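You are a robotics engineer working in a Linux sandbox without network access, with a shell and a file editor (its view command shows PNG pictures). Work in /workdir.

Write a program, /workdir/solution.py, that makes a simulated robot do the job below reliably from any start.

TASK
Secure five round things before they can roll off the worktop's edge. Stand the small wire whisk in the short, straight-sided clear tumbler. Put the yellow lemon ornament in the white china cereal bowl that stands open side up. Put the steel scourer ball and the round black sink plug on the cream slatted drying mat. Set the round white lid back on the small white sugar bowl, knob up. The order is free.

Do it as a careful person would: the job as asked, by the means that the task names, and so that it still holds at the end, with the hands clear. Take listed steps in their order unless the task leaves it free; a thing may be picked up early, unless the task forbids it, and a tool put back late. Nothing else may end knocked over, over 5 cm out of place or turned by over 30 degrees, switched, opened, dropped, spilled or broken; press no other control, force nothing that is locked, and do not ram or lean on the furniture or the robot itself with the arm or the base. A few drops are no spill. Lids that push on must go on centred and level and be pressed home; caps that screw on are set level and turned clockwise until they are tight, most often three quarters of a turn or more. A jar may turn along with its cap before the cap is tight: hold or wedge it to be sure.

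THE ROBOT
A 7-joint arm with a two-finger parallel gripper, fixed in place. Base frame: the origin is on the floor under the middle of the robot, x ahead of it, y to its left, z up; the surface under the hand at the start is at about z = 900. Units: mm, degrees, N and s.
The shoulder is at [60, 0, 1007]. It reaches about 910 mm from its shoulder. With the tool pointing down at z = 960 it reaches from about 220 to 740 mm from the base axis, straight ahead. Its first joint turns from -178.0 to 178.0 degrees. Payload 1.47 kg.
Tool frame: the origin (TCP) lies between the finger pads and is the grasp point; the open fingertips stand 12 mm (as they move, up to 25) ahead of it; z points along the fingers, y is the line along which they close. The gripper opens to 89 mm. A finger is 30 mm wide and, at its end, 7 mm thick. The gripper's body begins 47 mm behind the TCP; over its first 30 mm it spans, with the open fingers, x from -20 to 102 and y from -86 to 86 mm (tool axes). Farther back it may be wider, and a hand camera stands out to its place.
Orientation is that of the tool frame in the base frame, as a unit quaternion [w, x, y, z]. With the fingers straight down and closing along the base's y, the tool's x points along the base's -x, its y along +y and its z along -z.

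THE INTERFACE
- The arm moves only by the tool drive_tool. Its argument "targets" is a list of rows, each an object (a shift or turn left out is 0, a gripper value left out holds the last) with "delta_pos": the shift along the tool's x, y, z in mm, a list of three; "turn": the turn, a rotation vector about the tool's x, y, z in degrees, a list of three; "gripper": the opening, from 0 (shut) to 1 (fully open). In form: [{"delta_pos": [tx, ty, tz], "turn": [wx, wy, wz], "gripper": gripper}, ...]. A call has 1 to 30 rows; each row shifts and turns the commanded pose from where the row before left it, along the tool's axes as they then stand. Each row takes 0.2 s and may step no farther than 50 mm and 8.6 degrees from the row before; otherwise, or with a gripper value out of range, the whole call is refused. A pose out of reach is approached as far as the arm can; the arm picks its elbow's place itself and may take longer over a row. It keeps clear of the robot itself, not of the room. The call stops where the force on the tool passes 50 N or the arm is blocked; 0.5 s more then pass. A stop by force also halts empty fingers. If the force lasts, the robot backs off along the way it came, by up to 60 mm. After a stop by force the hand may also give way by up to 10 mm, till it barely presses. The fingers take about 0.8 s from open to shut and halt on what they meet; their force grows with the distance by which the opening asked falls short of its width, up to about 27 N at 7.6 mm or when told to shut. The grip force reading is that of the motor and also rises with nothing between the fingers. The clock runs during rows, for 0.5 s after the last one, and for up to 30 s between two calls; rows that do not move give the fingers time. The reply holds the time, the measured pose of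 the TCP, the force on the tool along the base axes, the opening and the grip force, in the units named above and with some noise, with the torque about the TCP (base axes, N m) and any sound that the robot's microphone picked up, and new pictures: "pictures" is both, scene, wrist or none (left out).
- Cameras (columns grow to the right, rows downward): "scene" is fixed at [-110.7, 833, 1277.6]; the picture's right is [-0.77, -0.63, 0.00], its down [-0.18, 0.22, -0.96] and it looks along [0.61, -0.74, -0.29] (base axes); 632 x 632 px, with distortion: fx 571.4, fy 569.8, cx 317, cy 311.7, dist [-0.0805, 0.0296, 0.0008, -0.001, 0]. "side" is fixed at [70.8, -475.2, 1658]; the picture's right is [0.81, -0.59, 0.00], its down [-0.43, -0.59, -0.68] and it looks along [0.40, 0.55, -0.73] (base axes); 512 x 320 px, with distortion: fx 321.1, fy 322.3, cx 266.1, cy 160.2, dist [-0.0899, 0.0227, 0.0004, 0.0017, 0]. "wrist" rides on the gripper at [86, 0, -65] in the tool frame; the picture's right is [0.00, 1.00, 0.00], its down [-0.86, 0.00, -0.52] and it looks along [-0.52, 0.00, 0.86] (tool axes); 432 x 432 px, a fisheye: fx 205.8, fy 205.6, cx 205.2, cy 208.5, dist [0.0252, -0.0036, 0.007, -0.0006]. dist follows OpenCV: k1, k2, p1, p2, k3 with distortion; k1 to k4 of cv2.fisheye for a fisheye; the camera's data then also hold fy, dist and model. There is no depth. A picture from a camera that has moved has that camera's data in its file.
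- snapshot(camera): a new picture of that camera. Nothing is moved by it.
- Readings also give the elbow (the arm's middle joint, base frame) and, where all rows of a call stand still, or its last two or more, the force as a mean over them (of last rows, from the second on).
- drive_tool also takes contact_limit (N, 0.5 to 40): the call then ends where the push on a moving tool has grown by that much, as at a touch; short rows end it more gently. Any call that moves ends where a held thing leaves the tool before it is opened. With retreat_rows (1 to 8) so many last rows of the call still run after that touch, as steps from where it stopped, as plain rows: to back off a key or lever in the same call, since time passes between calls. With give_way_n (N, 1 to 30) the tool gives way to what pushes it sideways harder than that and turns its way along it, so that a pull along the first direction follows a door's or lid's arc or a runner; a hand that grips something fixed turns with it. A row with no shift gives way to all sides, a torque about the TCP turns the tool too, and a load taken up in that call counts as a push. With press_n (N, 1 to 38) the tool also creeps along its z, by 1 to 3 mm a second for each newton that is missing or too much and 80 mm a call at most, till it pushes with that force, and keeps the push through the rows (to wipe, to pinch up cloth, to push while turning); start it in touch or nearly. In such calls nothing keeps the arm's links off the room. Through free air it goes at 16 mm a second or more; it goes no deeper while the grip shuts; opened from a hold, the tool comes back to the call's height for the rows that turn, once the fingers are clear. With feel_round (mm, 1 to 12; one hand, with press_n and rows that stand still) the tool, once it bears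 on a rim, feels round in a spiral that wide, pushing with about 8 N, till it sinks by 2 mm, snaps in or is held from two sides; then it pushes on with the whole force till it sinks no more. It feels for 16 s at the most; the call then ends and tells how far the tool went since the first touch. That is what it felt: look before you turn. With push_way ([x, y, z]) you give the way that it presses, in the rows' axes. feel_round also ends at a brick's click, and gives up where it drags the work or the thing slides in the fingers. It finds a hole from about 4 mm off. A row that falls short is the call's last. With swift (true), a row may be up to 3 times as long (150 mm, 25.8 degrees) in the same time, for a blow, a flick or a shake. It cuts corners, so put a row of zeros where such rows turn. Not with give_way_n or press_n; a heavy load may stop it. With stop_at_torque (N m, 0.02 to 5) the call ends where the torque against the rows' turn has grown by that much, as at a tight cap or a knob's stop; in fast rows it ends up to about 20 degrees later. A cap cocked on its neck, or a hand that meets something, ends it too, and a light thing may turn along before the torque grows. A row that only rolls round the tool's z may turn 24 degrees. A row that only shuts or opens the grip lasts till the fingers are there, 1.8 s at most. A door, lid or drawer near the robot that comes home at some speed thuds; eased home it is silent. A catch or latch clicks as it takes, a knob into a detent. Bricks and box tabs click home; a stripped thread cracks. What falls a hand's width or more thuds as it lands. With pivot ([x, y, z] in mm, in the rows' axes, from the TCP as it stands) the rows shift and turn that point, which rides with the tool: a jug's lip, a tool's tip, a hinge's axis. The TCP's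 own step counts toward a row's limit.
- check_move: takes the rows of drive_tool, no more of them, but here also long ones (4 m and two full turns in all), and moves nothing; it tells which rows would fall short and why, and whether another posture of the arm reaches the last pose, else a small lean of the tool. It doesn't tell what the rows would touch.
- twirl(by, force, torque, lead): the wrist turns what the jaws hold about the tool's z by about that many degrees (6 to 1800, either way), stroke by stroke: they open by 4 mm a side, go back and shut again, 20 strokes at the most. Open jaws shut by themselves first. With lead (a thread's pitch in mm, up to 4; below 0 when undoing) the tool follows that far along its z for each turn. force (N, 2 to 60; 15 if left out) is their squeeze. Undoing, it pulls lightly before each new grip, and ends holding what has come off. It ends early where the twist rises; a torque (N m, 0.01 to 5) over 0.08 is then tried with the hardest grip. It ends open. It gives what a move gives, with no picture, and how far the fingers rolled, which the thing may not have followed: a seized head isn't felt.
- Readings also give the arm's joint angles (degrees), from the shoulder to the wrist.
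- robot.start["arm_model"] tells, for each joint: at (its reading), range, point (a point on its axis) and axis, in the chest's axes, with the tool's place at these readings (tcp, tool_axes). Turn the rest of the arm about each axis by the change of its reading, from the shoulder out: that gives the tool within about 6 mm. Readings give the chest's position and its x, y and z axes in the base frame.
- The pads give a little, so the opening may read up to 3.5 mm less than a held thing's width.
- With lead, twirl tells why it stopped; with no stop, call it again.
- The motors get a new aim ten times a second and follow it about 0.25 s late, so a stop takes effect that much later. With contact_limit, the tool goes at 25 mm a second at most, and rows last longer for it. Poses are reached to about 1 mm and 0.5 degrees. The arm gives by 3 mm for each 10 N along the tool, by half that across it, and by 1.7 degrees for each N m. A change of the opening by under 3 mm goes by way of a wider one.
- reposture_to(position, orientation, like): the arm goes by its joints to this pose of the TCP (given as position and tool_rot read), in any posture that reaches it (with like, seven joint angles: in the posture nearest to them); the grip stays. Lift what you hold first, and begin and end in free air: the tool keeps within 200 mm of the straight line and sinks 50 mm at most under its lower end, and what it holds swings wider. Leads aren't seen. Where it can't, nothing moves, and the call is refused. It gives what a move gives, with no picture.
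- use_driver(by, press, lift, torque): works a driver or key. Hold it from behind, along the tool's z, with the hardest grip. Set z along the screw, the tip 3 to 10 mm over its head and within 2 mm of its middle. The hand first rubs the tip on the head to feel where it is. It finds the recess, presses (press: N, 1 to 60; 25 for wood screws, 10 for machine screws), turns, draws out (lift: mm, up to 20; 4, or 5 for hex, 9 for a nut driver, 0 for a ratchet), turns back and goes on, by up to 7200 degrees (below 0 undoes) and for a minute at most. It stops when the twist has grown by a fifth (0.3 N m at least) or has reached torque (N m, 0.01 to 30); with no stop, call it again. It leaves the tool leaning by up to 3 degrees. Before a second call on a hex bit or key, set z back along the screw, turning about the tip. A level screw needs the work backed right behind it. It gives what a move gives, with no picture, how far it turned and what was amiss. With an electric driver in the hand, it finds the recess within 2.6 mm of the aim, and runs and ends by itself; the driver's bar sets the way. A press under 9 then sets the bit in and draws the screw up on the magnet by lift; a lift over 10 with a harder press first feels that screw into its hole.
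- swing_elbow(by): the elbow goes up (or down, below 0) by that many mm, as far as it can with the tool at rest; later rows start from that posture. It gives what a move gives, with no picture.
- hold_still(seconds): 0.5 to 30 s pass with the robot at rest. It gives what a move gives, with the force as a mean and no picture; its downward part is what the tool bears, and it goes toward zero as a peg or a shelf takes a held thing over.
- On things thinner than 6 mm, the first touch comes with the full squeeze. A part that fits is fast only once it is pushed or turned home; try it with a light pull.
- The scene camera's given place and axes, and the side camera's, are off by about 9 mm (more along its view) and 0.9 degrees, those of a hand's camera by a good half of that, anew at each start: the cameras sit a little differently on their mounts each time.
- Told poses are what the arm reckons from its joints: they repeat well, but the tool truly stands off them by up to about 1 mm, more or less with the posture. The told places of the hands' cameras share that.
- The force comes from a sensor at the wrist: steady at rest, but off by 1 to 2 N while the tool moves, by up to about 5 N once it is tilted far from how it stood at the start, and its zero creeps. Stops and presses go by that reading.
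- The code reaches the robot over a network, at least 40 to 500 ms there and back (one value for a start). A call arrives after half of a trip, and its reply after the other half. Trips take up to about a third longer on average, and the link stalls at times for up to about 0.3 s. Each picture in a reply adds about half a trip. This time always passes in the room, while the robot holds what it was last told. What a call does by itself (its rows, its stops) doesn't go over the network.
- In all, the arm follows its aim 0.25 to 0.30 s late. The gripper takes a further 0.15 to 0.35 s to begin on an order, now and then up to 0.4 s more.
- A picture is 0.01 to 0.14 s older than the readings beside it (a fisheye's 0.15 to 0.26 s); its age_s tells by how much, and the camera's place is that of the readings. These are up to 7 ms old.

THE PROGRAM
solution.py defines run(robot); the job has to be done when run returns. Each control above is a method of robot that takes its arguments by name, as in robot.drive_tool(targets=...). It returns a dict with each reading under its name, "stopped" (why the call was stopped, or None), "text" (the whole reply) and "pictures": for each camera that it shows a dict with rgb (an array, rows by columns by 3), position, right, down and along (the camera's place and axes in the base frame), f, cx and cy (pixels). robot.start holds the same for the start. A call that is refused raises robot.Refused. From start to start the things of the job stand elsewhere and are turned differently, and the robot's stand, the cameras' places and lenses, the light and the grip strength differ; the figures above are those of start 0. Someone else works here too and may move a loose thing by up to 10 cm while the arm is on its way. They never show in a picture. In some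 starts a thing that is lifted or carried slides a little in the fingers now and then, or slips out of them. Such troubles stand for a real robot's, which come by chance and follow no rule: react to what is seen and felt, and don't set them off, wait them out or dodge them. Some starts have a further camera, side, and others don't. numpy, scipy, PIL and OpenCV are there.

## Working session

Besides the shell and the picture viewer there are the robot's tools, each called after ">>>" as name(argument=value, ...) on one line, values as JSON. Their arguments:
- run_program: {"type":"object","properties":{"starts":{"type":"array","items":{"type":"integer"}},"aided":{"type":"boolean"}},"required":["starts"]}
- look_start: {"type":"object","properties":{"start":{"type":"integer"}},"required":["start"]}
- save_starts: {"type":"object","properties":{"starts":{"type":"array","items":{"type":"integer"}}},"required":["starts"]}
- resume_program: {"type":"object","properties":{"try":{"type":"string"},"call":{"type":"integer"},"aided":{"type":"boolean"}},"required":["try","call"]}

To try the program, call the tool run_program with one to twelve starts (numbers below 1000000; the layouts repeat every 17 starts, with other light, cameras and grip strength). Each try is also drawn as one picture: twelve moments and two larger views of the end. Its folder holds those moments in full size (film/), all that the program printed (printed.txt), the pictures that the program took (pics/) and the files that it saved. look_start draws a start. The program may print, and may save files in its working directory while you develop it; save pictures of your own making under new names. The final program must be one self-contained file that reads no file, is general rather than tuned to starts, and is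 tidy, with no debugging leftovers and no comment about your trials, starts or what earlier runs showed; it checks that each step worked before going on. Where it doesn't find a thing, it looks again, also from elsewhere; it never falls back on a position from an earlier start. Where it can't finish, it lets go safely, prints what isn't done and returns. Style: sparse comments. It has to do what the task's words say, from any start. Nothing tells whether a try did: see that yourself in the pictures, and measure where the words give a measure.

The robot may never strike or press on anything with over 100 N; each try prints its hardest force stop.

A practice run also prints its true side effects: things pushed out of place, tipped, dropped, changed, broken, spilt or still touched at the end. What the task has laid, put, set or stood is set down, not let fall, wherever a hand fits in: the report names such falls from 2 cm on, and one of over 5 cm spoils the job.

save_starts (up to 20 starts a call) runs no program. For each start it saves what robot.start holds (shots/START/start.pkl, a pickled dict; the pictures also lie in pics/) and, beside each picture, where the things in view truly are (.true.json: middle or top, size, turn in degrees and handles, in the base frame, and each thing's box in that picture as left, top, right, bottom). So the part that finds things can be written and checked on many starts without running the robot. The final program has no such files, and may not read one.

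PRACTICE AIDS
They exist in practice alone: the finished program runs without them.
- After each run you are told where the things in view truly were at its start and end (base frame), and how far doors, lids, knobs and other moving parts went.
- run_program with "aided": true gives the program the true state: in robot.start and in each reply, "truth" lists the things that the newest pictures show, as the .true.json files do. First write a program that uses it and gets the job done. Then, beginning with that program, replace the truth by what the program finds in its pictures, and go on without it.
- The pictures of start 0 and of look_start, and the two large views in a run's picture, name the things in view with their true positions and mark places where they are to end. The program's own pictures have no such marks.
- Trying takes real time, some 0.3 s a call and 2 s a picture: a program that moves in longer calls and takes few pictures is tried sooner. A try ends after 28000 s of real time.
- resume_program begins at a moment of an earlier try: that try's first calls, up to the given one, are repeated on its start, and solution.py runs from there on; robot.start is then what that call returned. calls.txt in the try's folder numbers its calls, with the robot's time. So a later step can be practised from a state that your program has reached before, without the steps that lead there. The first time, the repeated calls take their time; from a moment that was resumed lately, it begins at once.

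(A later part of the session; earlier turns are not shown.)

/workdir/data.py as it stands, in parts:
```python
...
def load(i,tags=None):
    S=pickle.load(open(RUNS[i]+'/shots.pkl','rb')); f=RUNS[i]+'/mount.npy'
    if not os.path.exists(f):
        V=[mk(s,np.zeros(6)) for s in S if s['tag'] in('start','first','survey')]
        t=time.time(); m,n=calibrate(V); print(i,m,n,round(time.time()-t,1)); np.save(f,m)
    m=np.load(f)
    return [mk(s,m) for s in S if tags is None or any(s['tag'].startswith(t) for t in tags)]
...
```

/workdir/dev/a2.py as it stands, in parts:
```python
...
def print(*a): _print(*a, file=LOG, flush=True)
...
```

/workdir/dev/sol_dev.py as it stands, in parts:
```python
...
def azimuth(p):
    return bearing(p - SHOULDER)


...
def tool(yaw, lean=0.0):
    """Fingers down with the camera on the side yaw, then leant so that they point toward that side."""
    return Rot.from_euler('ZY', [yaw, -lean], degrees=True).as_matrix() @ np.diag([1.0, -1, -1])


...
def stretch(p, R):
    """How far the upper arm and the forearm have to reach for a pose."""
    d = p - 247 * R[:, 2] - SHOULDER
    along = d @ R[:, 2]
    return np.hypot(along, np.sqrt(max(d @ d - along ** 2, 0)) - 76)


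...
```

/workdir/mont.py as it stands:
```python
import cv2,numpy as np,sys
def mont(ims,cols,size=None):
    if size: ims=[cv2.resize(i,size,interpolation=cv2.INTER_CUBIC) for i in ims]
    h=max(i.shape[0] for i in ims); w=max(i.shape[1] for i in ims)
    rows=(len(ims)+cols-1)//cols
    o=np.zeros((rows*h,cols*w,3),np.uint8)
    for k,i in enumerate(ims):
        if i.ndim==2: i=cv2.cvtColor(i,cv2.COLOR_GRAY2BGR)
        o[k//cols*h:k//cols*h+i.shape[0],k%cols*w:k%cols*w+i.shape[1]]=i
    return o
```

```bash
cd /workdir && sed -n '421,$p' dev/2_act.py; cat dev/3_dev.py; cat build.py
```

```text
        arm.grip(grip.squeeze)
        self.hold = (arm.axes.T @ (foot - arm.at)) * [1, 0, 1]
        rim = kind.radius * heading(np.arange(0, 360, 30.0))
        shape = np.vstack([rim, rim + (kind.height if grip.opening == OPEN else 12) * UP])
        self.take(kind, self.hold + shape @ R, lean)

    def take(self, kind, load, lean):
        """Checks the grip and lifts."""
        arm, width = self.arm, GRIPS[kind].width
        if abs(arm.width - width) > 0.2 * width + 1.5 or arm.reply['grasp_force'] < 4:
            arm.grip(GRIPS[kind].opening)
            raise Setback('the fingers missed the %s' % kind.name)
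        self.held, self.load, self.lean = kind, load, lean
        self.origin = arm.at, arm.axes
        self.go(arm.p + 25 * UP, step=8)
        show_truth(self, kind)  #dev

    def rest_height(self):
        return (self.arm.at + self.arm.axes @ self.hold)[2]

    def place(self, kind):
        arm, scene, container = self.arm, self.scene, CONTAINER.get(kind)
        rise = (85 if kind is LEMON else 30) * UP
        for _ in range(4):
            _, R = self.posture(kind, scene.target(kind), self.lean, arm.width, (kind, container))
            if container is None:
                break
            self.travel(scene.target(kind) - R @ self.hold + rise - 75 * heading(bearing(R[:, 0])), R)
            if self.confirm(container) < 10:
                break
        else:
            raise Setback('the %s does not stay put' % container.name)
        target = scene.target(kind)
        p = target - R @ self.hold
        trace(' place roll', round(wrap(bearing(R[:, 0]) - azimuth(target))))  #dev
        self.travel(p + rise, R)
        met = self.touch(p + 14 * UP, 4, step=6) or self.touch(p - 10 * UP, 3)
        trace(' rest', round(self.rest_height() - target[2], 1))  #dev
        show_truth(self, kind)  #dev
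        if kind is LID and 2.5 < self.rest_height() - target[2] < 14:
            arm.feel_home()
            trace(' rest', round(self.rest_height() - target[2], 1))  #dev
            self.check_hold()
        if not met or self.rest_height() - target[2] > 11:
            raise Setback('the %s did not come to rest where it should' % kind.name)
        self.release(84 if kind is SCOURER else arm.width + 14)
        if kind is LID and not self.lid_is_home():
            raise Setback('the lid sits high')
        self.go(arm.p + 70 * UP, step=20)
        arm.grip(OPEN)

    def release(self, opening):
        self.scene.where[self.held] = self.scene.settle(self.arm.at + self.arm.axes @ self.hold, self.held)
        self.held = self.load = None
        self.arm.grip(opening)

    def lid_is_home(self):
        """Feels for the top of the knob with shut fingers, which also presses the lid down."""
        arm, way = self.arm, self.arm.R[:, 2]
        knob = self.scene.where[LID] + GRIPS[LID].height * UP
        p = knob - (fingertip(0) + np.hypot(6 * way[2], 10 * np.hypot(*way[:2]))) * way
        self.go(arm.p - 28 * way, step=15)
        arm.grip(0)
        self.go(p - 12 * way)
        met = self.touch(p + 6 * way, 2.5, step=1.5)
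        excess = (arm.at - p) @ way / way[2]
        trace(' knob', met, round(excess, 1))  #dev
        show_truth(self, LID)  #dev
        self.go(p - 15 * way)
        return met and excess < 2.5

    # ------------------------------------------------------------ whisk

    def whisk_in_hand(self, lean):
        """The whisk's direction and the middle of its balloon in the tool frame, gripped by a fingertip's corner."""
        R = tool(0, lean)
        axis = R.T @ [0.999, 0, 0.05]
        return axis, np.array([-15, 0, fingertip(5)]) + 3 * (R.T @ UP) + 120 * axis

    def whisk_stand(self, lean):
        """The cost and pose of the least awkward hand that has the whisk upright in the tumbler."""
        tumbler, (_, balloon) = self.scene.where[TUMBLER], self.whisk_in_hand(lean)
        body, posts = hand_points(30), self.scene.obstacles(TUMBLER)
        options = []
        for roll in range(-165, 166, 15):
            yaw = azimuth(tumbler) + roll
            R = tool(yaw, lean - 65)
            p = tumbler + 14 * heading(yaw) + (TUMBLER_FLOOR + 10) * UP - R @ balloon
            if abs(wrap(yaw - azimuth(p))) < 168:
                options.append((self.awkwardness(p, R, body, posts, 110) + 0.05 * abs(roll), p, R))
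        return min(options, key=lambda option: option[0])

    def whisk_grasp(self, lean, opening):
        """The cost and pose of the hand with its fingertips on the ground on both sides of the handle."""
        scene = self.scene
        handle = scene.settle(scene.where[WHISK] - 42 * heading(scene.whisk_yaw), WHISK) + UP
        R = tool(azimuth(handle) + np.clip(wrap(scene.whisk_yaw - azimuth(handle)), -165, 165), lean)
        p = handle - R @ [-15, 0, fingertip(5)]
        return self.awkwardness(p, R, hand_points(opening), scene.obstacles(), 60), p, R

    def pick_whisk(self):
        arm, scene = self.arm, self.scene
        opening = (26, 16, 36)[len(self.shunned) % 3]
        for _ in range(5):
            centre, yaw = scene.where[WHISK], scene.whisk_yaw
            lean = min((35, 25, 45), key=lambda n: self.whisk_grasp(n, opening)[0] + self.whisk_stand(n)[0]
                       + abs(n - 35))
            _, p, R = self.whisk_grasp(lean, opening)
            self.travel(p + 110 * UP - 10 * heading(yaw), tool(bearing(R[:, 0]), lean - 20))
            if not scene.spot_whisk(self.look(), centre, 130):
                self.search_whisk()
            elif apart(centre, scene.where[WHISK]) < 15 and abs(wrap(yaw - scene.whisk_yaw)) < 10:
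                centre, yaw = scene.where[WHISK], scene.whisk_yaw
                _, p, R = self.whisk_grasp(lean, opening)
                arm.grip(opening)
                self.go(p + 25 * UP, R, step=20)
                seen, _, fit = align_whisk(self.look(), centre + WHISK.level * UP, yaw)
                trace(' whisk pre', lean, round(fit, 2), (seen - centre).round(1))  #dev
                if fit > 0.7 * WHISK.sure and abs((seen - centre) @ heading(yaw + 90)) < 4:
                    break
                self.go(arm.p + 85 * UP)
                arm.grip(OPEN)
        else:
            raise Setback('the whisk does not stay put')
        if not self.touch(p - 8 * UP, 2.5) or arm.at[2] > p[2] + 4:
            self.shunned.append(yaw)
            raise Setback('the fingers did not get down beside the whisk')
        trace(' floor', round(arm.at[2] - p[2], 1))  #dev
        arm.move(arm.p + 0.7 * UP)
        arm.grip(0)
        axis, balloon = self.whisk_in_hand(lean)
        self.hold = balloon - 78 * axis
        self.take(WHISK, np.array([balloon - s * axis for s in range(-18, 170, 15)]), lean)

    def place_whisk(self):
        arm = self.arm
        for _ in range(4):
            _, p, R = self.whisk_stand(self.lean)
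            trace(' stand roll', round(wrap(bearing(R[:, 0]) - azimuth(p))))  #dev
            self.travel(p + 110 * UP, R)
            last = self.scene.where[TUMBLER]
            if self.confirm(TUMBLER) < 10:
                break
        else:
            raise Setback('the tumbler does not stay put')
        p = p + self.scene.where[TUMBLER] - last
        self.go(p + 100 * UP, R, step=20)
        met = self.touch(p + 16 * UP, 2.5, step=6) or self.touch(p - 14 * UP, 1.5)
        trace(' rest', round(arm.at[2] - p[2], 1))  #dev
        show_truth(self, WHISK)  #dev
        if not met or arm.at[2] > p[2] + 18:
            self.go(p + 110 * UP, R, step=15)
            raise Setback('the whisk did not reach the bottom of the tumbler')
        self.release(30)
        self.scene.secured.add(WHISK)
        self.go(arm.p - 60 * arm.R[:, 2], step=15)
        self.go(at_height(arm.p, 1150))
        arm.grip(OPEN)

    # ------------------------------------------------------------ the whole job

    def is_secured(self, kind):
        """Looks whether a thing is where it belongs."""
        scene = self.scene
        if kind is WHISK:
            views = [self.overlook(scene.where[TUMBLER], 1110, side) for side in (-35, 35)]
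            scene.spot(TUMBLER, views, 110)
            trace(' leaning', round(leaning_whisk(views, scene.where[TUMBLER]), 2))  #dev
            return leaning_whisk(views, scene.where[TUMBLER]) > 0.08
        view = self.overlook(scene.where[kind], scene.where[kind][2] + 170)
        self.later_views.append(view)
        if not scene.spot(kind, [view], 110):
            self.search(kind)
        return scene.in_place(kind)

    def recover(self):
        """Gets the hand back into free air and forgets a thing that has slipped out."""
        arm = self.arm
        if self.held and not self.holding():
            arm.wait(1.5)
            self.release(max(arm.width, GRIPS[self.held].opening))
        arm.move(at_height(arm.p, max(arm.p[2], min(arm.p[2] + (40 if self.held else 90), SURVEY_HEIGHT))), step=20)
        if not self.held:
            arm.grip(OPEN)

    def put_back(self):
        """Sets the held thing down where it came from."""
        p, R = self.origin
        try:
            self.travel(p + 40 * UP, R)
        except Setback:
            self.recover()
        if self.held:
            self.arm.move(at_height(self.arm.p, p[2] - 10), step=2, contact_limit=3)
            self.release(GRIPS[self.held].opening)
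            self.recover()

    def secure(self, kind):
        """Brings one thing to its place; returns why not, if it fails."""
        scene, self.shunned = self.scene, []
        why = 'no free spot on the mat was found'
        for _ in range(6 if scene.spots or kind in CONTAINER else 0):
            trace('==', kind.name, self.arm.reply['time_s'])  #dev
            try:
                for needed in (CONTAINER.get(kind), kind):
                    if needed and needed not in scene.where:
                        self.search_whisk() if needed is WHISK else self.search(needed)
                if not self.held:
                    self.pick_whisk() if kind is WHISK else self.pick(kind)
                self.place_whisk() if kind is WHISK else self.place(kind)
                if self.is_secured(kind):
                    scene.secured.add(kind)
                    return None
                raise Setback('the %s did not stay in its place' % kind.name)
            except Setback as setback:
                why = str(setback)
                trace('SETBACK', why, loud=True)  #dev
                scene.secured.discard(kind)
                self.recover()
            except Missing as missing:
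                why = str(missing)
                break
        if self.held:
            self.put_back()
        return why

    def run(self):
        """Returns what is left undone, with the reasons."""
        self.survey()
        scene, things = self.scene, (SCOURER, PLUG, LEMON, LID, WHISK)
        undone = {kind: self.secure(kind) for kind in things}
        views = self.sweep(scene.yaw, SWEEP[1::2])
        for kind in things[:-1]:
            if kind in scene.secured and not (scene.spot(kind, views, 110) and scene.in_place(kind)):
                trace('RECHECK', kind.name, loud=True)  #dev
                if not self.is_secured(kind):
                    scene.secured.discard(kind)
                    undone[kind] = self.secure(kind)
        return {kind: why for kind, why in undone.items() if why}


def run(robot):
    job = Job(robot)
    try:
        for kind, why in job.run().items():
            print('Not done: the %s is not secured, as %s.' % (kind.name, why))
    except (Setback, Missing, robot.Refused) as trouble:
        print('Not finished: %s.' % trouble)
        if job.held:
            job.put_back()
    job.arm.move(at_height(job.arm.p, max(job.arm.p[2], SURVEY_HEIGHT)))


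import pickle, sys, time
np.set_printoptions(suppress=True, precision=2, linewidth=170)
LOG = None
SHOTS, TRUTH = [], {}
NAMES = {WHISK: 'mini whisk', TUMBLER: 'tumbler', LEMON: 'lemon ornament', BOWL: 'dirty bowl', SCOURER: 'steel scourer', PLUG: 'sink plug', LID: 'sugar bowl lid', SUGAR: 'sugar bowl'}
def trace(*a, loud=False):
    if LOG: print(*a, file=LOG, flush=True)
    if loud: print(*a)
def note_reply(arm):
    for t in arm.reply.get('truth', []) or []: TRUTH[t['name']] = t
    for l in arm.reply.get('text', '').split('\n'):
        if 'sound' in l or 'hear' in l: trace('  SOUND', l)
def keep_shot(arm, load):
    f = sys._getframe(); names = []
    while f: names.append(f.f_code.co_name); f = f.f_back
    tag = '/'.join(n for n in names[::-1] if n in ('survey', 'sweep', 'overlook', 'search', 'search_whisk', 'pick', 'place', 'pick_whisk', 'place_whisk', 'is_secured'))
    trace(' shot', len(SHOTS), tag)
    SHOTS.append(dict(tag=tag, pic=arm.reply['pictures']['wrist'], p=arm.at, R=arm.axes, truth=dict(TRUTH), width=arm.width, mount=arm.mount, load=load))
def truth_gap(kind, p):
    t = TRUTH.get(NAMES[kind])
    return '' if not t else 'off %s' % (p[:2] - t.get('centre', t.get('top'))[:2]).round(1)
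def show_truth(job, kind):
    t = TRUTH.get(NAMES[kind])
    if t: trace('  true', t['centre'], t.get('tilt'), t.get('foot_top_z'))
def trace_move(arm, p, R):
    r = arm.reply
    trace(' go', r['time_s'], p.round(1), 'err', (arm.at - p).round(1), round(np.degrees(Rot.from_matrix(R.T @ arm.axes).magnitude()), 1), 'F', r['ft_force'], 'w', r['width'], r['grasp_force'], 'J', [int(j) for j in r['joint angles']], r['stopped'] or '')
_run = run
def run(robot):
    global LOG
    LOG = open('log.txt', 'w')
    try:
        _run(robot)
    finally:
        trace('cpu', time.process_time())
        pickle.dump(SHOTS, open('shots.pkl', 'wb'))
import sys
src=open('dev/1_see.py').read()+open('dev/2_act.py').read()
final=''.join(l for l in src.splitlines(True) if not l.rstrip().endswith('#dev'))
dev=src+open('dev/3_dev.py').read()
open('dev/sol_dev.py','w').write(dev); open('dev/sol_final.py','w').write(final)
mode=sys.argv[1] if len(sys.argv)>1 else None
if mode: open('solution.py','w').write(final if mode=='final' else dev+(open(sys.argv[2]).read() if len(sys.argv)>2 else ''))
compile(final,'f','exec'); compile(dev,'d','exec'); print(len(final.splitlines()),'lines')
```

```bash
cd /workdir && ls runs | tail -8; cat sh2.py; grep -v "^ go.*\] $" runs/008_start1/log.txt | cut -c1-200 | sed -n 1,120p
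```

```text
007_start12
007_start13
007_start14
007_start15
007_start16
007_start9
008_start1
008_start3
import sys,pickle,cv2,numpy as np
from mont import mont
S=pickle.load(open(sys.argv[1]+'/shots.pkl','rb')); ims=[]
for a in sys.argv[2:]:
  for i in (range(int(a.split('-')[0]),int(a.split('-')[1])+1) if '-' in a else [int(a)]):
    if i>=len(S): continue
    s=S[i]; im=np.ascontiguousarray(s['pic']['rgb'][...,::-1]); cv2.putText(im,f"{i} {s['tag']}",(2,425),0,0.5,(0,0,255),1); ims.append(im)
cv2.imwrite('v/a.png',mont(ims,4) if len(ims)<=8 else mont(ims,6,(300,300)))
 shot 0 survey
 grip 89 88.8 0.1 
 shot 1 survey
 shot 2 survey/sweep
 shot 3 survey/sweep
 shot 4 survey/sweep
 shot 5 survey/sweep
 shot 6 survey/sweep
 shot 7 survey/sweep
 shot 8 survey/sweep
 shot 9 survey/sweep
calibrated [ 6.2  0.9  4.7  0.3  0.3 -0.6] 1103 0.5
mat 0.059 65268.0
  locate cereal bowl 0.61 [687. 516.]  off [-0.7  2.4]
  spot cereal bowl [687.2 516.4 900. ] off [-0.8  2.4]
  locate tumbler 0.74 [666. 310.]  off [-0.9  1.8]
  spot tumbler [666.1 309.8 900. ] off [-0.9  1.8]
  locate sugar bowl 0.6 [672.  39.]  off [0.2 2.4]
  spot sugar bowl [672.   39.4 900. ] off [-0.   2.4]
  locate lid 0.83 [473. 137.]  off [-0.1  2.2]
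  spot lid [473.  137.3 900. ] off [-0.   2.3]
  locate lemon 0.77 [281. 342.]  off [-0.1  1.5]
  spot lemon [281.  342.5 900. ] off [-0.   1.5]
  locate sink plug 0.63 [510. 330.]  off [-0.2  2.4]
  spot sink plug [509.8 330.6 900. ] off [-0.2  2.6]
  locate scourer 0.6 [386. 232.]  off [0.4 1.2]
  spot scourer [386.2 232.2 900. ] off [0.2 1.2]
survey 45.0 388.0 [[225. 578. 913.]
 [288. 642. 913.]] 1052
== scourer 32.4
 plan 0 0 0
 shot 10 pick
  spot scourer [386.9 233.9 900. ] off [0.9 2.9]
 grip 89 88.8 0.0 
 shot 11 pick
  spot scourer [397.  234.6 900. ] off [11.   3.6]
 grip 40 43.5 12.3 
  true [385.0, 232.0, 937.0] None None
 place roll -15
 go 82.0 [225.2 578.9 933.7] err [ 0.6 -0.1 10.1] 0.1 F [0.0, -0.4, 2.6] w 43.5 11.6 J [87, 27, -17, 84, 8, 69, 9] stopped in row 10: the force on the tool changed by as much as was asked; the command
 rest 0.1
  true [225.0, 576.0, 929.0] None None
 grip 84 83.5 0.1 
 grip 89 88.3 0.2 
 shot 12 is_secured/overlook
  spot scourer [224.4 577.9 913. ] off [-0.6  0.9]
== sink plug 89.7
 plan 16 0 5
 shot 13 pick
  spot sink plug [509.9 330.  900. ] off [-0.1  2. ]
 grip 50 50.4 0.1 
 shot 14 pick
  spot sink plug [509.8 329.6 900. ] off [-0.2  1.6]
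 grip 0 21.1 27.3 
  true [510.0, 329.0, 941.0] 0 [925.0, 957.0]
 place roll 15
 go 114.7 [288.5 641.6 941.8] err [ 0.9 -0.2 10.3] 0.1 F [0.0, 0.2, 0.4] w 21.1 28.1 J [77, 31, -10, 81, 12, 52, -22] stopped in row 9: the force on the tool changed by as much as was asked; the comma
 rest 0.3
  true [290.0, 641.0, 929.0] 0 [913.0, 946.0]
 grip 35 34.7 0.1 
 grip 89 88.8 0.0 
 shot 15 is_secured/overlook
  spot sink plug [289.1 642.5 913. ] off [-0.9  1.5]
== lemon 123.4
 plan 32 0 10
 shot 16 pick
  spot lemon [280.8 341.7 900. ] off [-0.2  0.7]
 grip 89 88.8 0.0 
 shot 17 pick
  spot lemon [280.1 341.2 900. ] off [-0.9  0.2]
 grip 0 68.8 27.8 
  true [281.0, 342.0, 948.0] 0 [925.0, 971.0]
 shot 18 place
  spot cereal bowl [686.7 515.4 900. ] off [-1.3  1.4]
 place roll 0
 go 149.7 [686.7 515.4 932. ] err [ 0.  -0.4 10.2] 0.1 F [-0.3, 0.1, 0.4] w 68.8 27.7 J [51, 55, -24, 53, 26, 42, -11] stopped in row 10: the force on the tool changed by as much as was asked; the com
 rest 0.2
  true [687.0, 514.0, 931.0] 0 [908.0, 954.0]
 grip 83 82.9 0.0 
 grip 89 88.8 0.1 
SETBACK the hand was stopped on its way
 grip 89 88.8 0.2 
== lemon 156.4
 plan 32 15 122
 shot 19 pick
  spot lemon [684.7 514.6 908. ] off [-2.3  0.6]
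 grip 89 88.8 0.1 
 shot 20 pick
  spot lemon [684.6 513.8 908. ] off [-2.4 -0.2]
 grip 0 68.5 27.3 
  true [686.0, 515.0, 956.0] 0 [933.0, 979.0]
 shot 21 place
  spot cereal bowl [686.8 515.4 900. ] off [-1.2  1.4]
 place roll 0
 go 179.9 [687.3 515.8 932. ] err [0.5 0.  9.4] 0.1 F [-0.3, -0.1, 0.9] w 68.5 27.3 J [43, 54, -8, 53, 9, 41, -4] stopped in row 10: the force on the tool changed by as much as was asked; the commande
 rest -0.6
  true [689.0, 516.0, 931.0] 0 [908.0, 954.0]
 grip 82 82.4 0.0 
 grip 89 88.8 0.1 
SETBACK the hand was stopped on its way
 grip 89 88.8 0.1 
== lemon 186.3
 plan 32 15 124
SETBACK the hand was stopped on its way
 grip 89 88.8 0.1 
== lemon 189.2
 plan 32 15 124
 shot 22 pick
  spot lemon [687.  516.6 908. ] off [-2.   0.6]
 grip 89 88.8 0.0 
 shot 23 pick
  spot lemon [686.8 515.3 908. ] off [-2.2 -0.7]
 grip 0 68.8 27.6 
  true [688.0, 517.0, 957.0] 0 [934.0, 980.0]
 shot 24 place
  spot cereal bowl [686.6 515.2 900. ] off [-1.4  0.2]
 place roll 0
 go 213.8 [687.  515.5 930.7] err [ 0.9  0.3 10.2] 0.1 F [-0.3, 0.6, 0.5] w 68.8 27.7 J [39, 53, 0, 53, 0, 40, 0] stopped in row 11: the force on the tool changed by as much as was asked; the commande
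 rest 0.2
  true [689.0, 516.0, 931.0] 0 [908.0, 954.0]
```

```bash
cd /workdir && grep -v "^ go.*\] $" runs/008_start3/log.txt | cut -c1-160 | sed -n 55,150p; cat data.py; cat t23.py
```

```text
  true [295.0, -393.0, 941.0] 0 [925.0, 957.0]
 place roll -30
 go 119.0 [554.6 -99.2 941.8] err [-0.2 -0.  13. ] 0.1 F [0.1, 0.3, 0.6] w 21.1 28.2 J [-20, 7, 9, 110, -1, 62, 30] stopped in row 7: the force on the tool chan
 rest 3.0
  true [553.0, -100.0, 932.0] 7 [909.0, 956.0]
 grip 35 35.6 0.0 
 grip 89 88.7 0.0 
 shot 15 is_secured/overlook
  spot sink plug [ 552.  -100.6  913. ] off [-1.  -0.6]
== lemon 126.8
 plan 16 0 5
 shot 16 pick
  spot lemon [ 379.8 -264.3  900. ] off [-0.2 -0.3]
 grip 89 88.7 0.1 
 shot 17 pick
  spot lemon [ 379.3 -263.8  900. ] off [-0.7  0.2]
 grip 0 68.8 27.7 
  true [380.0, -264.0, 949.0] 1 [925.0, 972.0]
 shot 18 place
  spot cereal bowl [ 399.7 -598.8  900. ] off [-0.3 -0.8]
 place roll 0
 go 154.4 [ 400.  -599.3  931.1] err [ 0.2 -0.5  9.5] 0.1 F [0.2, 0.3, 1.0] w 68.8 27.1 J [-47, 34, -17, 80, 12, 51, -7] stopped in row 10: the force on the too
 rest -0.5
  true [401.0, -600.0, 931.0] 1 [908.0, 955.0]
 grip 83 82.8 0.0 
 grip 89 88.7 0.1 
 shot 19 is_secured/overlook
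  spot lemon [ 400.4 -599.6  908. ] off [-0.6  0.4]
== lid 161.3
 plan 16 0 5
 shot 20 pick
  spot lid [ 206.2 -508.4  900. ] off [-0.8 -0.4]
 grip 50 49.6 0.1 
 shot 21 pick
  spot lid [ 206.1 -507.6  900. ] off [-0.9  0.4]
 grip 0 0.0 22.3 
 grip 50 49.9 0.0 
SETBACK the fingers missed the lid
 grip 89 88.7 0.0 
== lid 177.1
 plan 16 0 5
 shot 22 pick
  spot lid [ 278.3 -551.6  900. ] off [-0.7 -0.6]
 plan 16 30 6
 shot 23 pick
  spot lid [ 277.5 -550.9  900. ] off [-1.5  0.1]
 grip 50 49.9 0.0 
 shot 24 pick
  locate lid 0.38 [ 276. -550.] 2.0 off [-3.4  0.8]
SEARCH lid
 shot 25 pick/search/overlook
 shot 26 pick/search/overlook
  spot lid [ 278.4 -551.9  900. ] off [-0.6 -0.9]
 plan 16 30 6
 shot 27 pick
  spot lid [ 277.5 -550.9  900. ] off [-1.5  0.1]
 grip 50 49.9 0.1 
 shot 28 pick
  locate lid 0.38 [ 276. -550.] 1.6 off [-3.1  0.6]
SEARCH lid
 shot 29 pick/search/overlook
 shot 30 pick/search/overlook
  spot lid [ 278.3 -551.9  900. ] off [-0.7 -0.9]
 plan 16 30 6
 shot 31 pick
  spot lid [ 277.5 -550.8  900. ] off [-1.5  0.2]
 grip 50 49.9 0.0 
 shot 32 pick
  locate lid 0.39 [ 276. -550.] 1.4 off [-2.8  0.8]
SEARCH lid
 shot 33 pick/search/overlook
 shot 34 pick/search/overlook
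  spot lid [ 278.2 -551.8  900. ] off [-0.8 -0.8]
 plan 16 30 6
 shot 35 pick
  spot lid [ 277.7 -551.2  900. ] off [-1.3 -0.2]
 grip 50 49.9 0.1 
 shot 36 pick
  locate lid 0.47 [ 276. -551.] 1.5 off [-2.7  0.5]
SEARCH lid
 shot 37 pick/search/overlook
 shot 38 pick/search/overlook
  spot lid [ 278.5 -551.7  900. ] off [-0.5 -0.7]
SETBACK the lid does not stay put
 grip 89 88.7 0.0 
== lid 241.9
 plan 16 30 6
 shot 39 pick
  spot lid [ 277.3 -551.   900. ] off [-1.7  0. ]
 grip 50 49.9 0.0 
 shot 40 pick
  locate lid 0.42 [ 276. -550.] 1.2 off [-2.7  0.7]
SEARCH lid
 shot 41 pick/search/overlook
 shot 42 pick/search/overlook
  spot lid [ 278.5 -551.7  900. ] off [-0.5 -0.7]
import pickle,os,sys,time
from vis import *
from p_view import *
RUNS={0:'runs/005_start0',**{i:f'runs/006_start{i}' for i in range(1,9)},**{i:f'runs/007_start{i}' for i in range(9,17)}}
if os.path.exists('moreruns.txt'):
    for l in open('moreruns.txt'):
        k,p=l.split(); RUNS[int(k)]=p
N=dict(whisk='mini whisk',tumbler='tumbler',lemon='lemon ornament',bowl='dirty bowl',scourer='steel scourer',plug='sink plug',lid='sugar bowl lid',sugar='sugar bowl',mat='drying mat')
def mk(s,m):
    v=View(s['pic'],s['p'],s['R'],s['width'],m); v.rgb=s['pic']['rgb']; v.tag=s['tag']; v.truth=s['truth']; return v
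def load(i,tags=None):
    S=pickle.load(open(RUNS[i]+'/shots.pkl','rb')); f=RUNS[i]+'/mount.npy'
    if not os.path.exists(f):
        V=[mk(s,np.zeros(6)) for s in S if s['tag'] in('start','first','survey')]
        t=time.time(); m,n=calibrate(V); print(i,m,n,round(time.time()-t,1)); np.save(f,m)
    m=np.load(f)
    return [mk(s,m) for s in S if tags is None or any(s['tag'].startswith(t) for t in tags)]
def tp(v,n):
    t=v.truth[N[n]]; return np.array(t.get('centre',t.get('top')),float)
import sys,pickle,time; sys.path.insert(0,'dev')
from sol_dev import *
import sol_dev
from data import RUNS,N,mont
ims=[]
for i in range(17):
    S=pickle.load(open(RUNS[i]+'/shots.pkl','rb')); t0=time.time()
    V=[View(s['pic'],s['p'],s['R'],s['width'],np.zeros(6)) for s in S[:10]]; T=S[9]['truth']
    m=calibrate(V); sc=Scene(V[1:]); sc.map_fixtures(V[1:]); ok=[sc.spot(k,V[1:]) for k in ROUND[::-1]]
    mat=np.array(T['drying mat'].get('centre',T['drying mat'].get('top'))); th=T['drying mat']['yaw']+90
    K=lambda p:(round((p-mat)@heading(th)),round((p-mat)@heading(th+90)))
    print(i,all(ok),np.round([apart(sc.where[k],T[NAMES[k]].get('centre',T[NAMES[k]].get('top'))) for k in ROUND],1),[K(s) for s in sc.spots],len(sc.posts),round(time.time()-t0))
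    g,_=mosaic(V[1:],sc.grid,[v.grey for v in V[1:]]); im=cv2.cvtColor((np.exp(g)*200).clip(0,255).astype(np.uint8),cv2.COLOR_GRAY2BGR); im[...,0][sc.mat]=100
    def px(p): d=at_height(p,TOP)-sc.grid[0,0]; return int(d@heading(sc.yaw)/2),int(d@heading(sc.yaw+90)/2)
    for p in sc.posts: cv2.circle(im,px(p),2,tuple(int(k) for k in cv2.applyColorMap(np.uint8([[p[3]-TOP]]),cv2.COLORMAP_JET)[0,0]),-1)
    for p in sc.spots: cv2.circle(im,px(p),20,(0,0,255),2)
    ims.append(cv2.resize(np.ascontiguousarray(im.transpose(1,0,2)[::-1,::-1]),None,fx=0.47,fy=0.47,interpolation=cv2.INTER_AREA))
cv2.imwrite('v/a.png',mont(ims,4))
```

```bash
cd /workdir && ls runs/008_start3 runs/008_start3/film; grep -v "^ go.*\] $" runs/008_start3/log.txt | cut -c1-220 | sed -n 25,58p; python - <<'E'
import sys,pickle; sys.path.insert(0,'dev')
from sol_dev import *
for z in (932,1017,1046,1078):
    print(z, stretch(np.array([686.7,515.4,z]), tool(azimuth(np.array([686.7,515.4,z])),32)))
S=pickle.load(open('runs/008_start3/shots.pkl','rb'))
for i in (14,15,20,len(S)-1): print(i,S[i]['truth']['sink plug'],S[i]['truth']['steel scourer'])
print(S[-1]['truth']['drying mat'])
E
grep -n -B3 -A3 "SETBACK" runs/008_start1/log.txt | cut -c1-200 | head -12; python sh2.py runs/008_start3 12 14 15 23 24 28 32 36
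```

```text
runs/008_start3:
calls.txt
film
film.png
log.txt
pics
printed.txt
shots.pkl
solution.py

runs/008_start3/film:
00_0s.png
01_24s.png
02_79s.png
03_103s.png
04_130s.png
05_163s.png
06_215s.png
07_267s.png
08_332s.png
09_410s.png
10_535s.png
11_642s.png
  spot sink plug [ 294.  -393.9  900. ] off [-1.   0.1]
  locate scourer 0.68 [ 202. -314.]  off [-1.2  0.5]
  spot scourer [ 201.8 -314.6  900. ] off [-1.2  0.4]
survey -45.0 288.0 [[ 593. -180.  913.]
 [ 554.  -99.  913.]] 1075
== scourer 33.9
 plan 0 0 0
 shot 10 pick
  spot scourer [ 201.4 -314.2  900. ] off [-1.6  0.8]
 grip 89 88.7 0.1 
 shot 11 pick
  spot scourer [ 202.1 -312.4  900. ] off [-0.9  2.6]
 grip 40 43.1 11.3 
  true [203.0, -314.0, 937.0] None None
 place roll -105
 go 83.7 [ 592.2 -180.1  933. ] err [ 0.2 -0.6 10.9] 0.1 F [0.0, 0.4, 2.4] w 43.1 11.4 J [-26, 18, 8, 96, -2, 64, 106] stopped in row 10: the force on the tool changed by as much as was asked; the commanded pose now lies
 rest 0.9
  true [592.0, -180.0, 929.0] None None
 grip 84 83.7 0.0 
 grip 89 88.7 0.0 
 shot 12 is_secured/overlook
  spot scourer [ 589.5 -183.   913. ] off [-2.5 -2. ]
== sink plug 94.6
 plan 0 0 0
 shot 13 pick
  spot sink plug [ 294.4 -394.   900. ] off [-0.6  0. ]
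 grip 50 49.6 0.0 
 shot 14 pick
  spot sink plug [ 294.2 -394.1  900. ] off [-0.8 -0.1]
 grip 0 21.7 27.4 
  true [295.0, -393.0, 941.0] 0 [925.0, 957.0]
 place roll -30
 go 119.0 [554.6 -99.2 941.8] err [-0.2 -0.  13. ] 0.1 F [0.1, 0.3, 0.6] w 21.1 28.2 J [-20, 7, 9, 110, -1, 62, 30] stopped in row 7: the force on the tool changed by as much as was asked; the commanded pose now lies on 
 rest 3.0
932 623.2299561977335
1017 641.6023386537365
1046 650.2982499397804
1078 661.238406989152
14 {'name': 'sink plug', 'centre': [295.0, -394.0, 916.0], 'size': [81.0, 81.0, 32.0], 'yaw': -114.0, 'tilt': 0, 'foot_top_z': [900.0, 932.0]} {'name': 'steel scourer', 'centre': [592.0, -181.0, 931.0], 'corners': [[629.0, -182.0, 936.0], [582.0, -143.0, 941.0], [556.0, -166.0, 927.0], [601.0, -219.0, 942.0]], 'top_z': 948.0}
15 {'name': 'sink plug', 'centre': [553.0, -100.0, 928.0], 'size': [81.0, 81.0, 32.0], 'yaw': -97.0, 'tilt': 1, 'foot_top_z': [911.0, 945.0]} {'name': 'steel scourer', 'centre': [592.0, -181.0, 931.0], 'corners': [[629.0, -182.0, 936.0], [582.0, -143.0, 941.0], [556.0, -166.0, 927.0], [601.0, -219.0, 942.0]], 'top_z': 948.0}
20 {'name': 'sink plug', 'centre': [553.0, -100.0, 928.0], 'size': [81.0, 81.0, 32.0], 'yaw': -97.0, 'tilt': 1, 'foot_top_z': [911.0, 945.0]} {'name': 'steel scourer', 'centre': [592.0, -181.0, 931.0], 'corners': [[629.0, -182.0, 936.0], [582.0, -143.0, 941.0], [556.0, -166.0, 927.0], [601.0, -219.0, 942.0]], 'top_z': 948.0}
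128 {'name': 'sink plug', 'centre': [553.0, -100.0, 928.0], 'size': [81.0, 81.0, 32.0], 'yaw': -97.0, 'tilt': 1, 'foot_top_z': [911.0, 945.0]} {'name': 'steel scourer', 'centre': [592.0, -181.0, 931.0], 'corners': [[629.0, -182.0, 936.0], [582.0, -143.0, 941.0], [556.0, -166.0, 927.0], [601.0, -219.0, 942.0]], 'top_z': 948.0}
{'name': 'drying mat', 'top': [665.0, -170.0, 914.0], 'size': [260.0, 340.0], 'yaw': -135.0}
133- go 152.6 [ 686.7  515.  1012.2] err [-0.2  0.1 -0.4] 0.5 F [-0.3, -0.1, 0.0] w 82.9 0.2 J [48, 55, -24, 41, 23, 54, -7] 
134- grip 89 88.8 0.1 
135- go 154.8 [ 686.6  515.  1078. ] err [ -0.9  -1.  -31.8] 0.3 F [-0.1, 0.2, -0.1] w 88.8 0.1 J [44, 62, -22, 22, 22, 65, -4] 
136:SETBACK the hand was stopped on its way
137- go 155.6 [ 685.7  514.  1136.2] err [ -1.7  -0.6 -84.2] 0.2 F [-0.2, 0.3, -0.8] w 88.8 0.0 J [44, 60, -20, 24, 19, 64, -4] 
138- grip 89 88.8 0.2 
139-== lemon 156.4
--
165- go 182.5 [ 687.8  515.8 1011.4] err [-0.3  0.4 -1.2] 0.1 F [-0.2, 0.3, -0.7] w 82.4 0.1 J [42, 55, -8, 40, 8, 53, -2] 
166- grip 89 88.8 0.1 
167- go 184.8 [ 687.7  515.9 1078. ] err [ -0.8  -0.5 -37.1] 0.1 F [-0.5, 0.3, 0.6] w 88.8 0.0 J [41, 60, -6, 24, 6, 62, -1] 
168:SETBACK the hand was stopped on its way
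```

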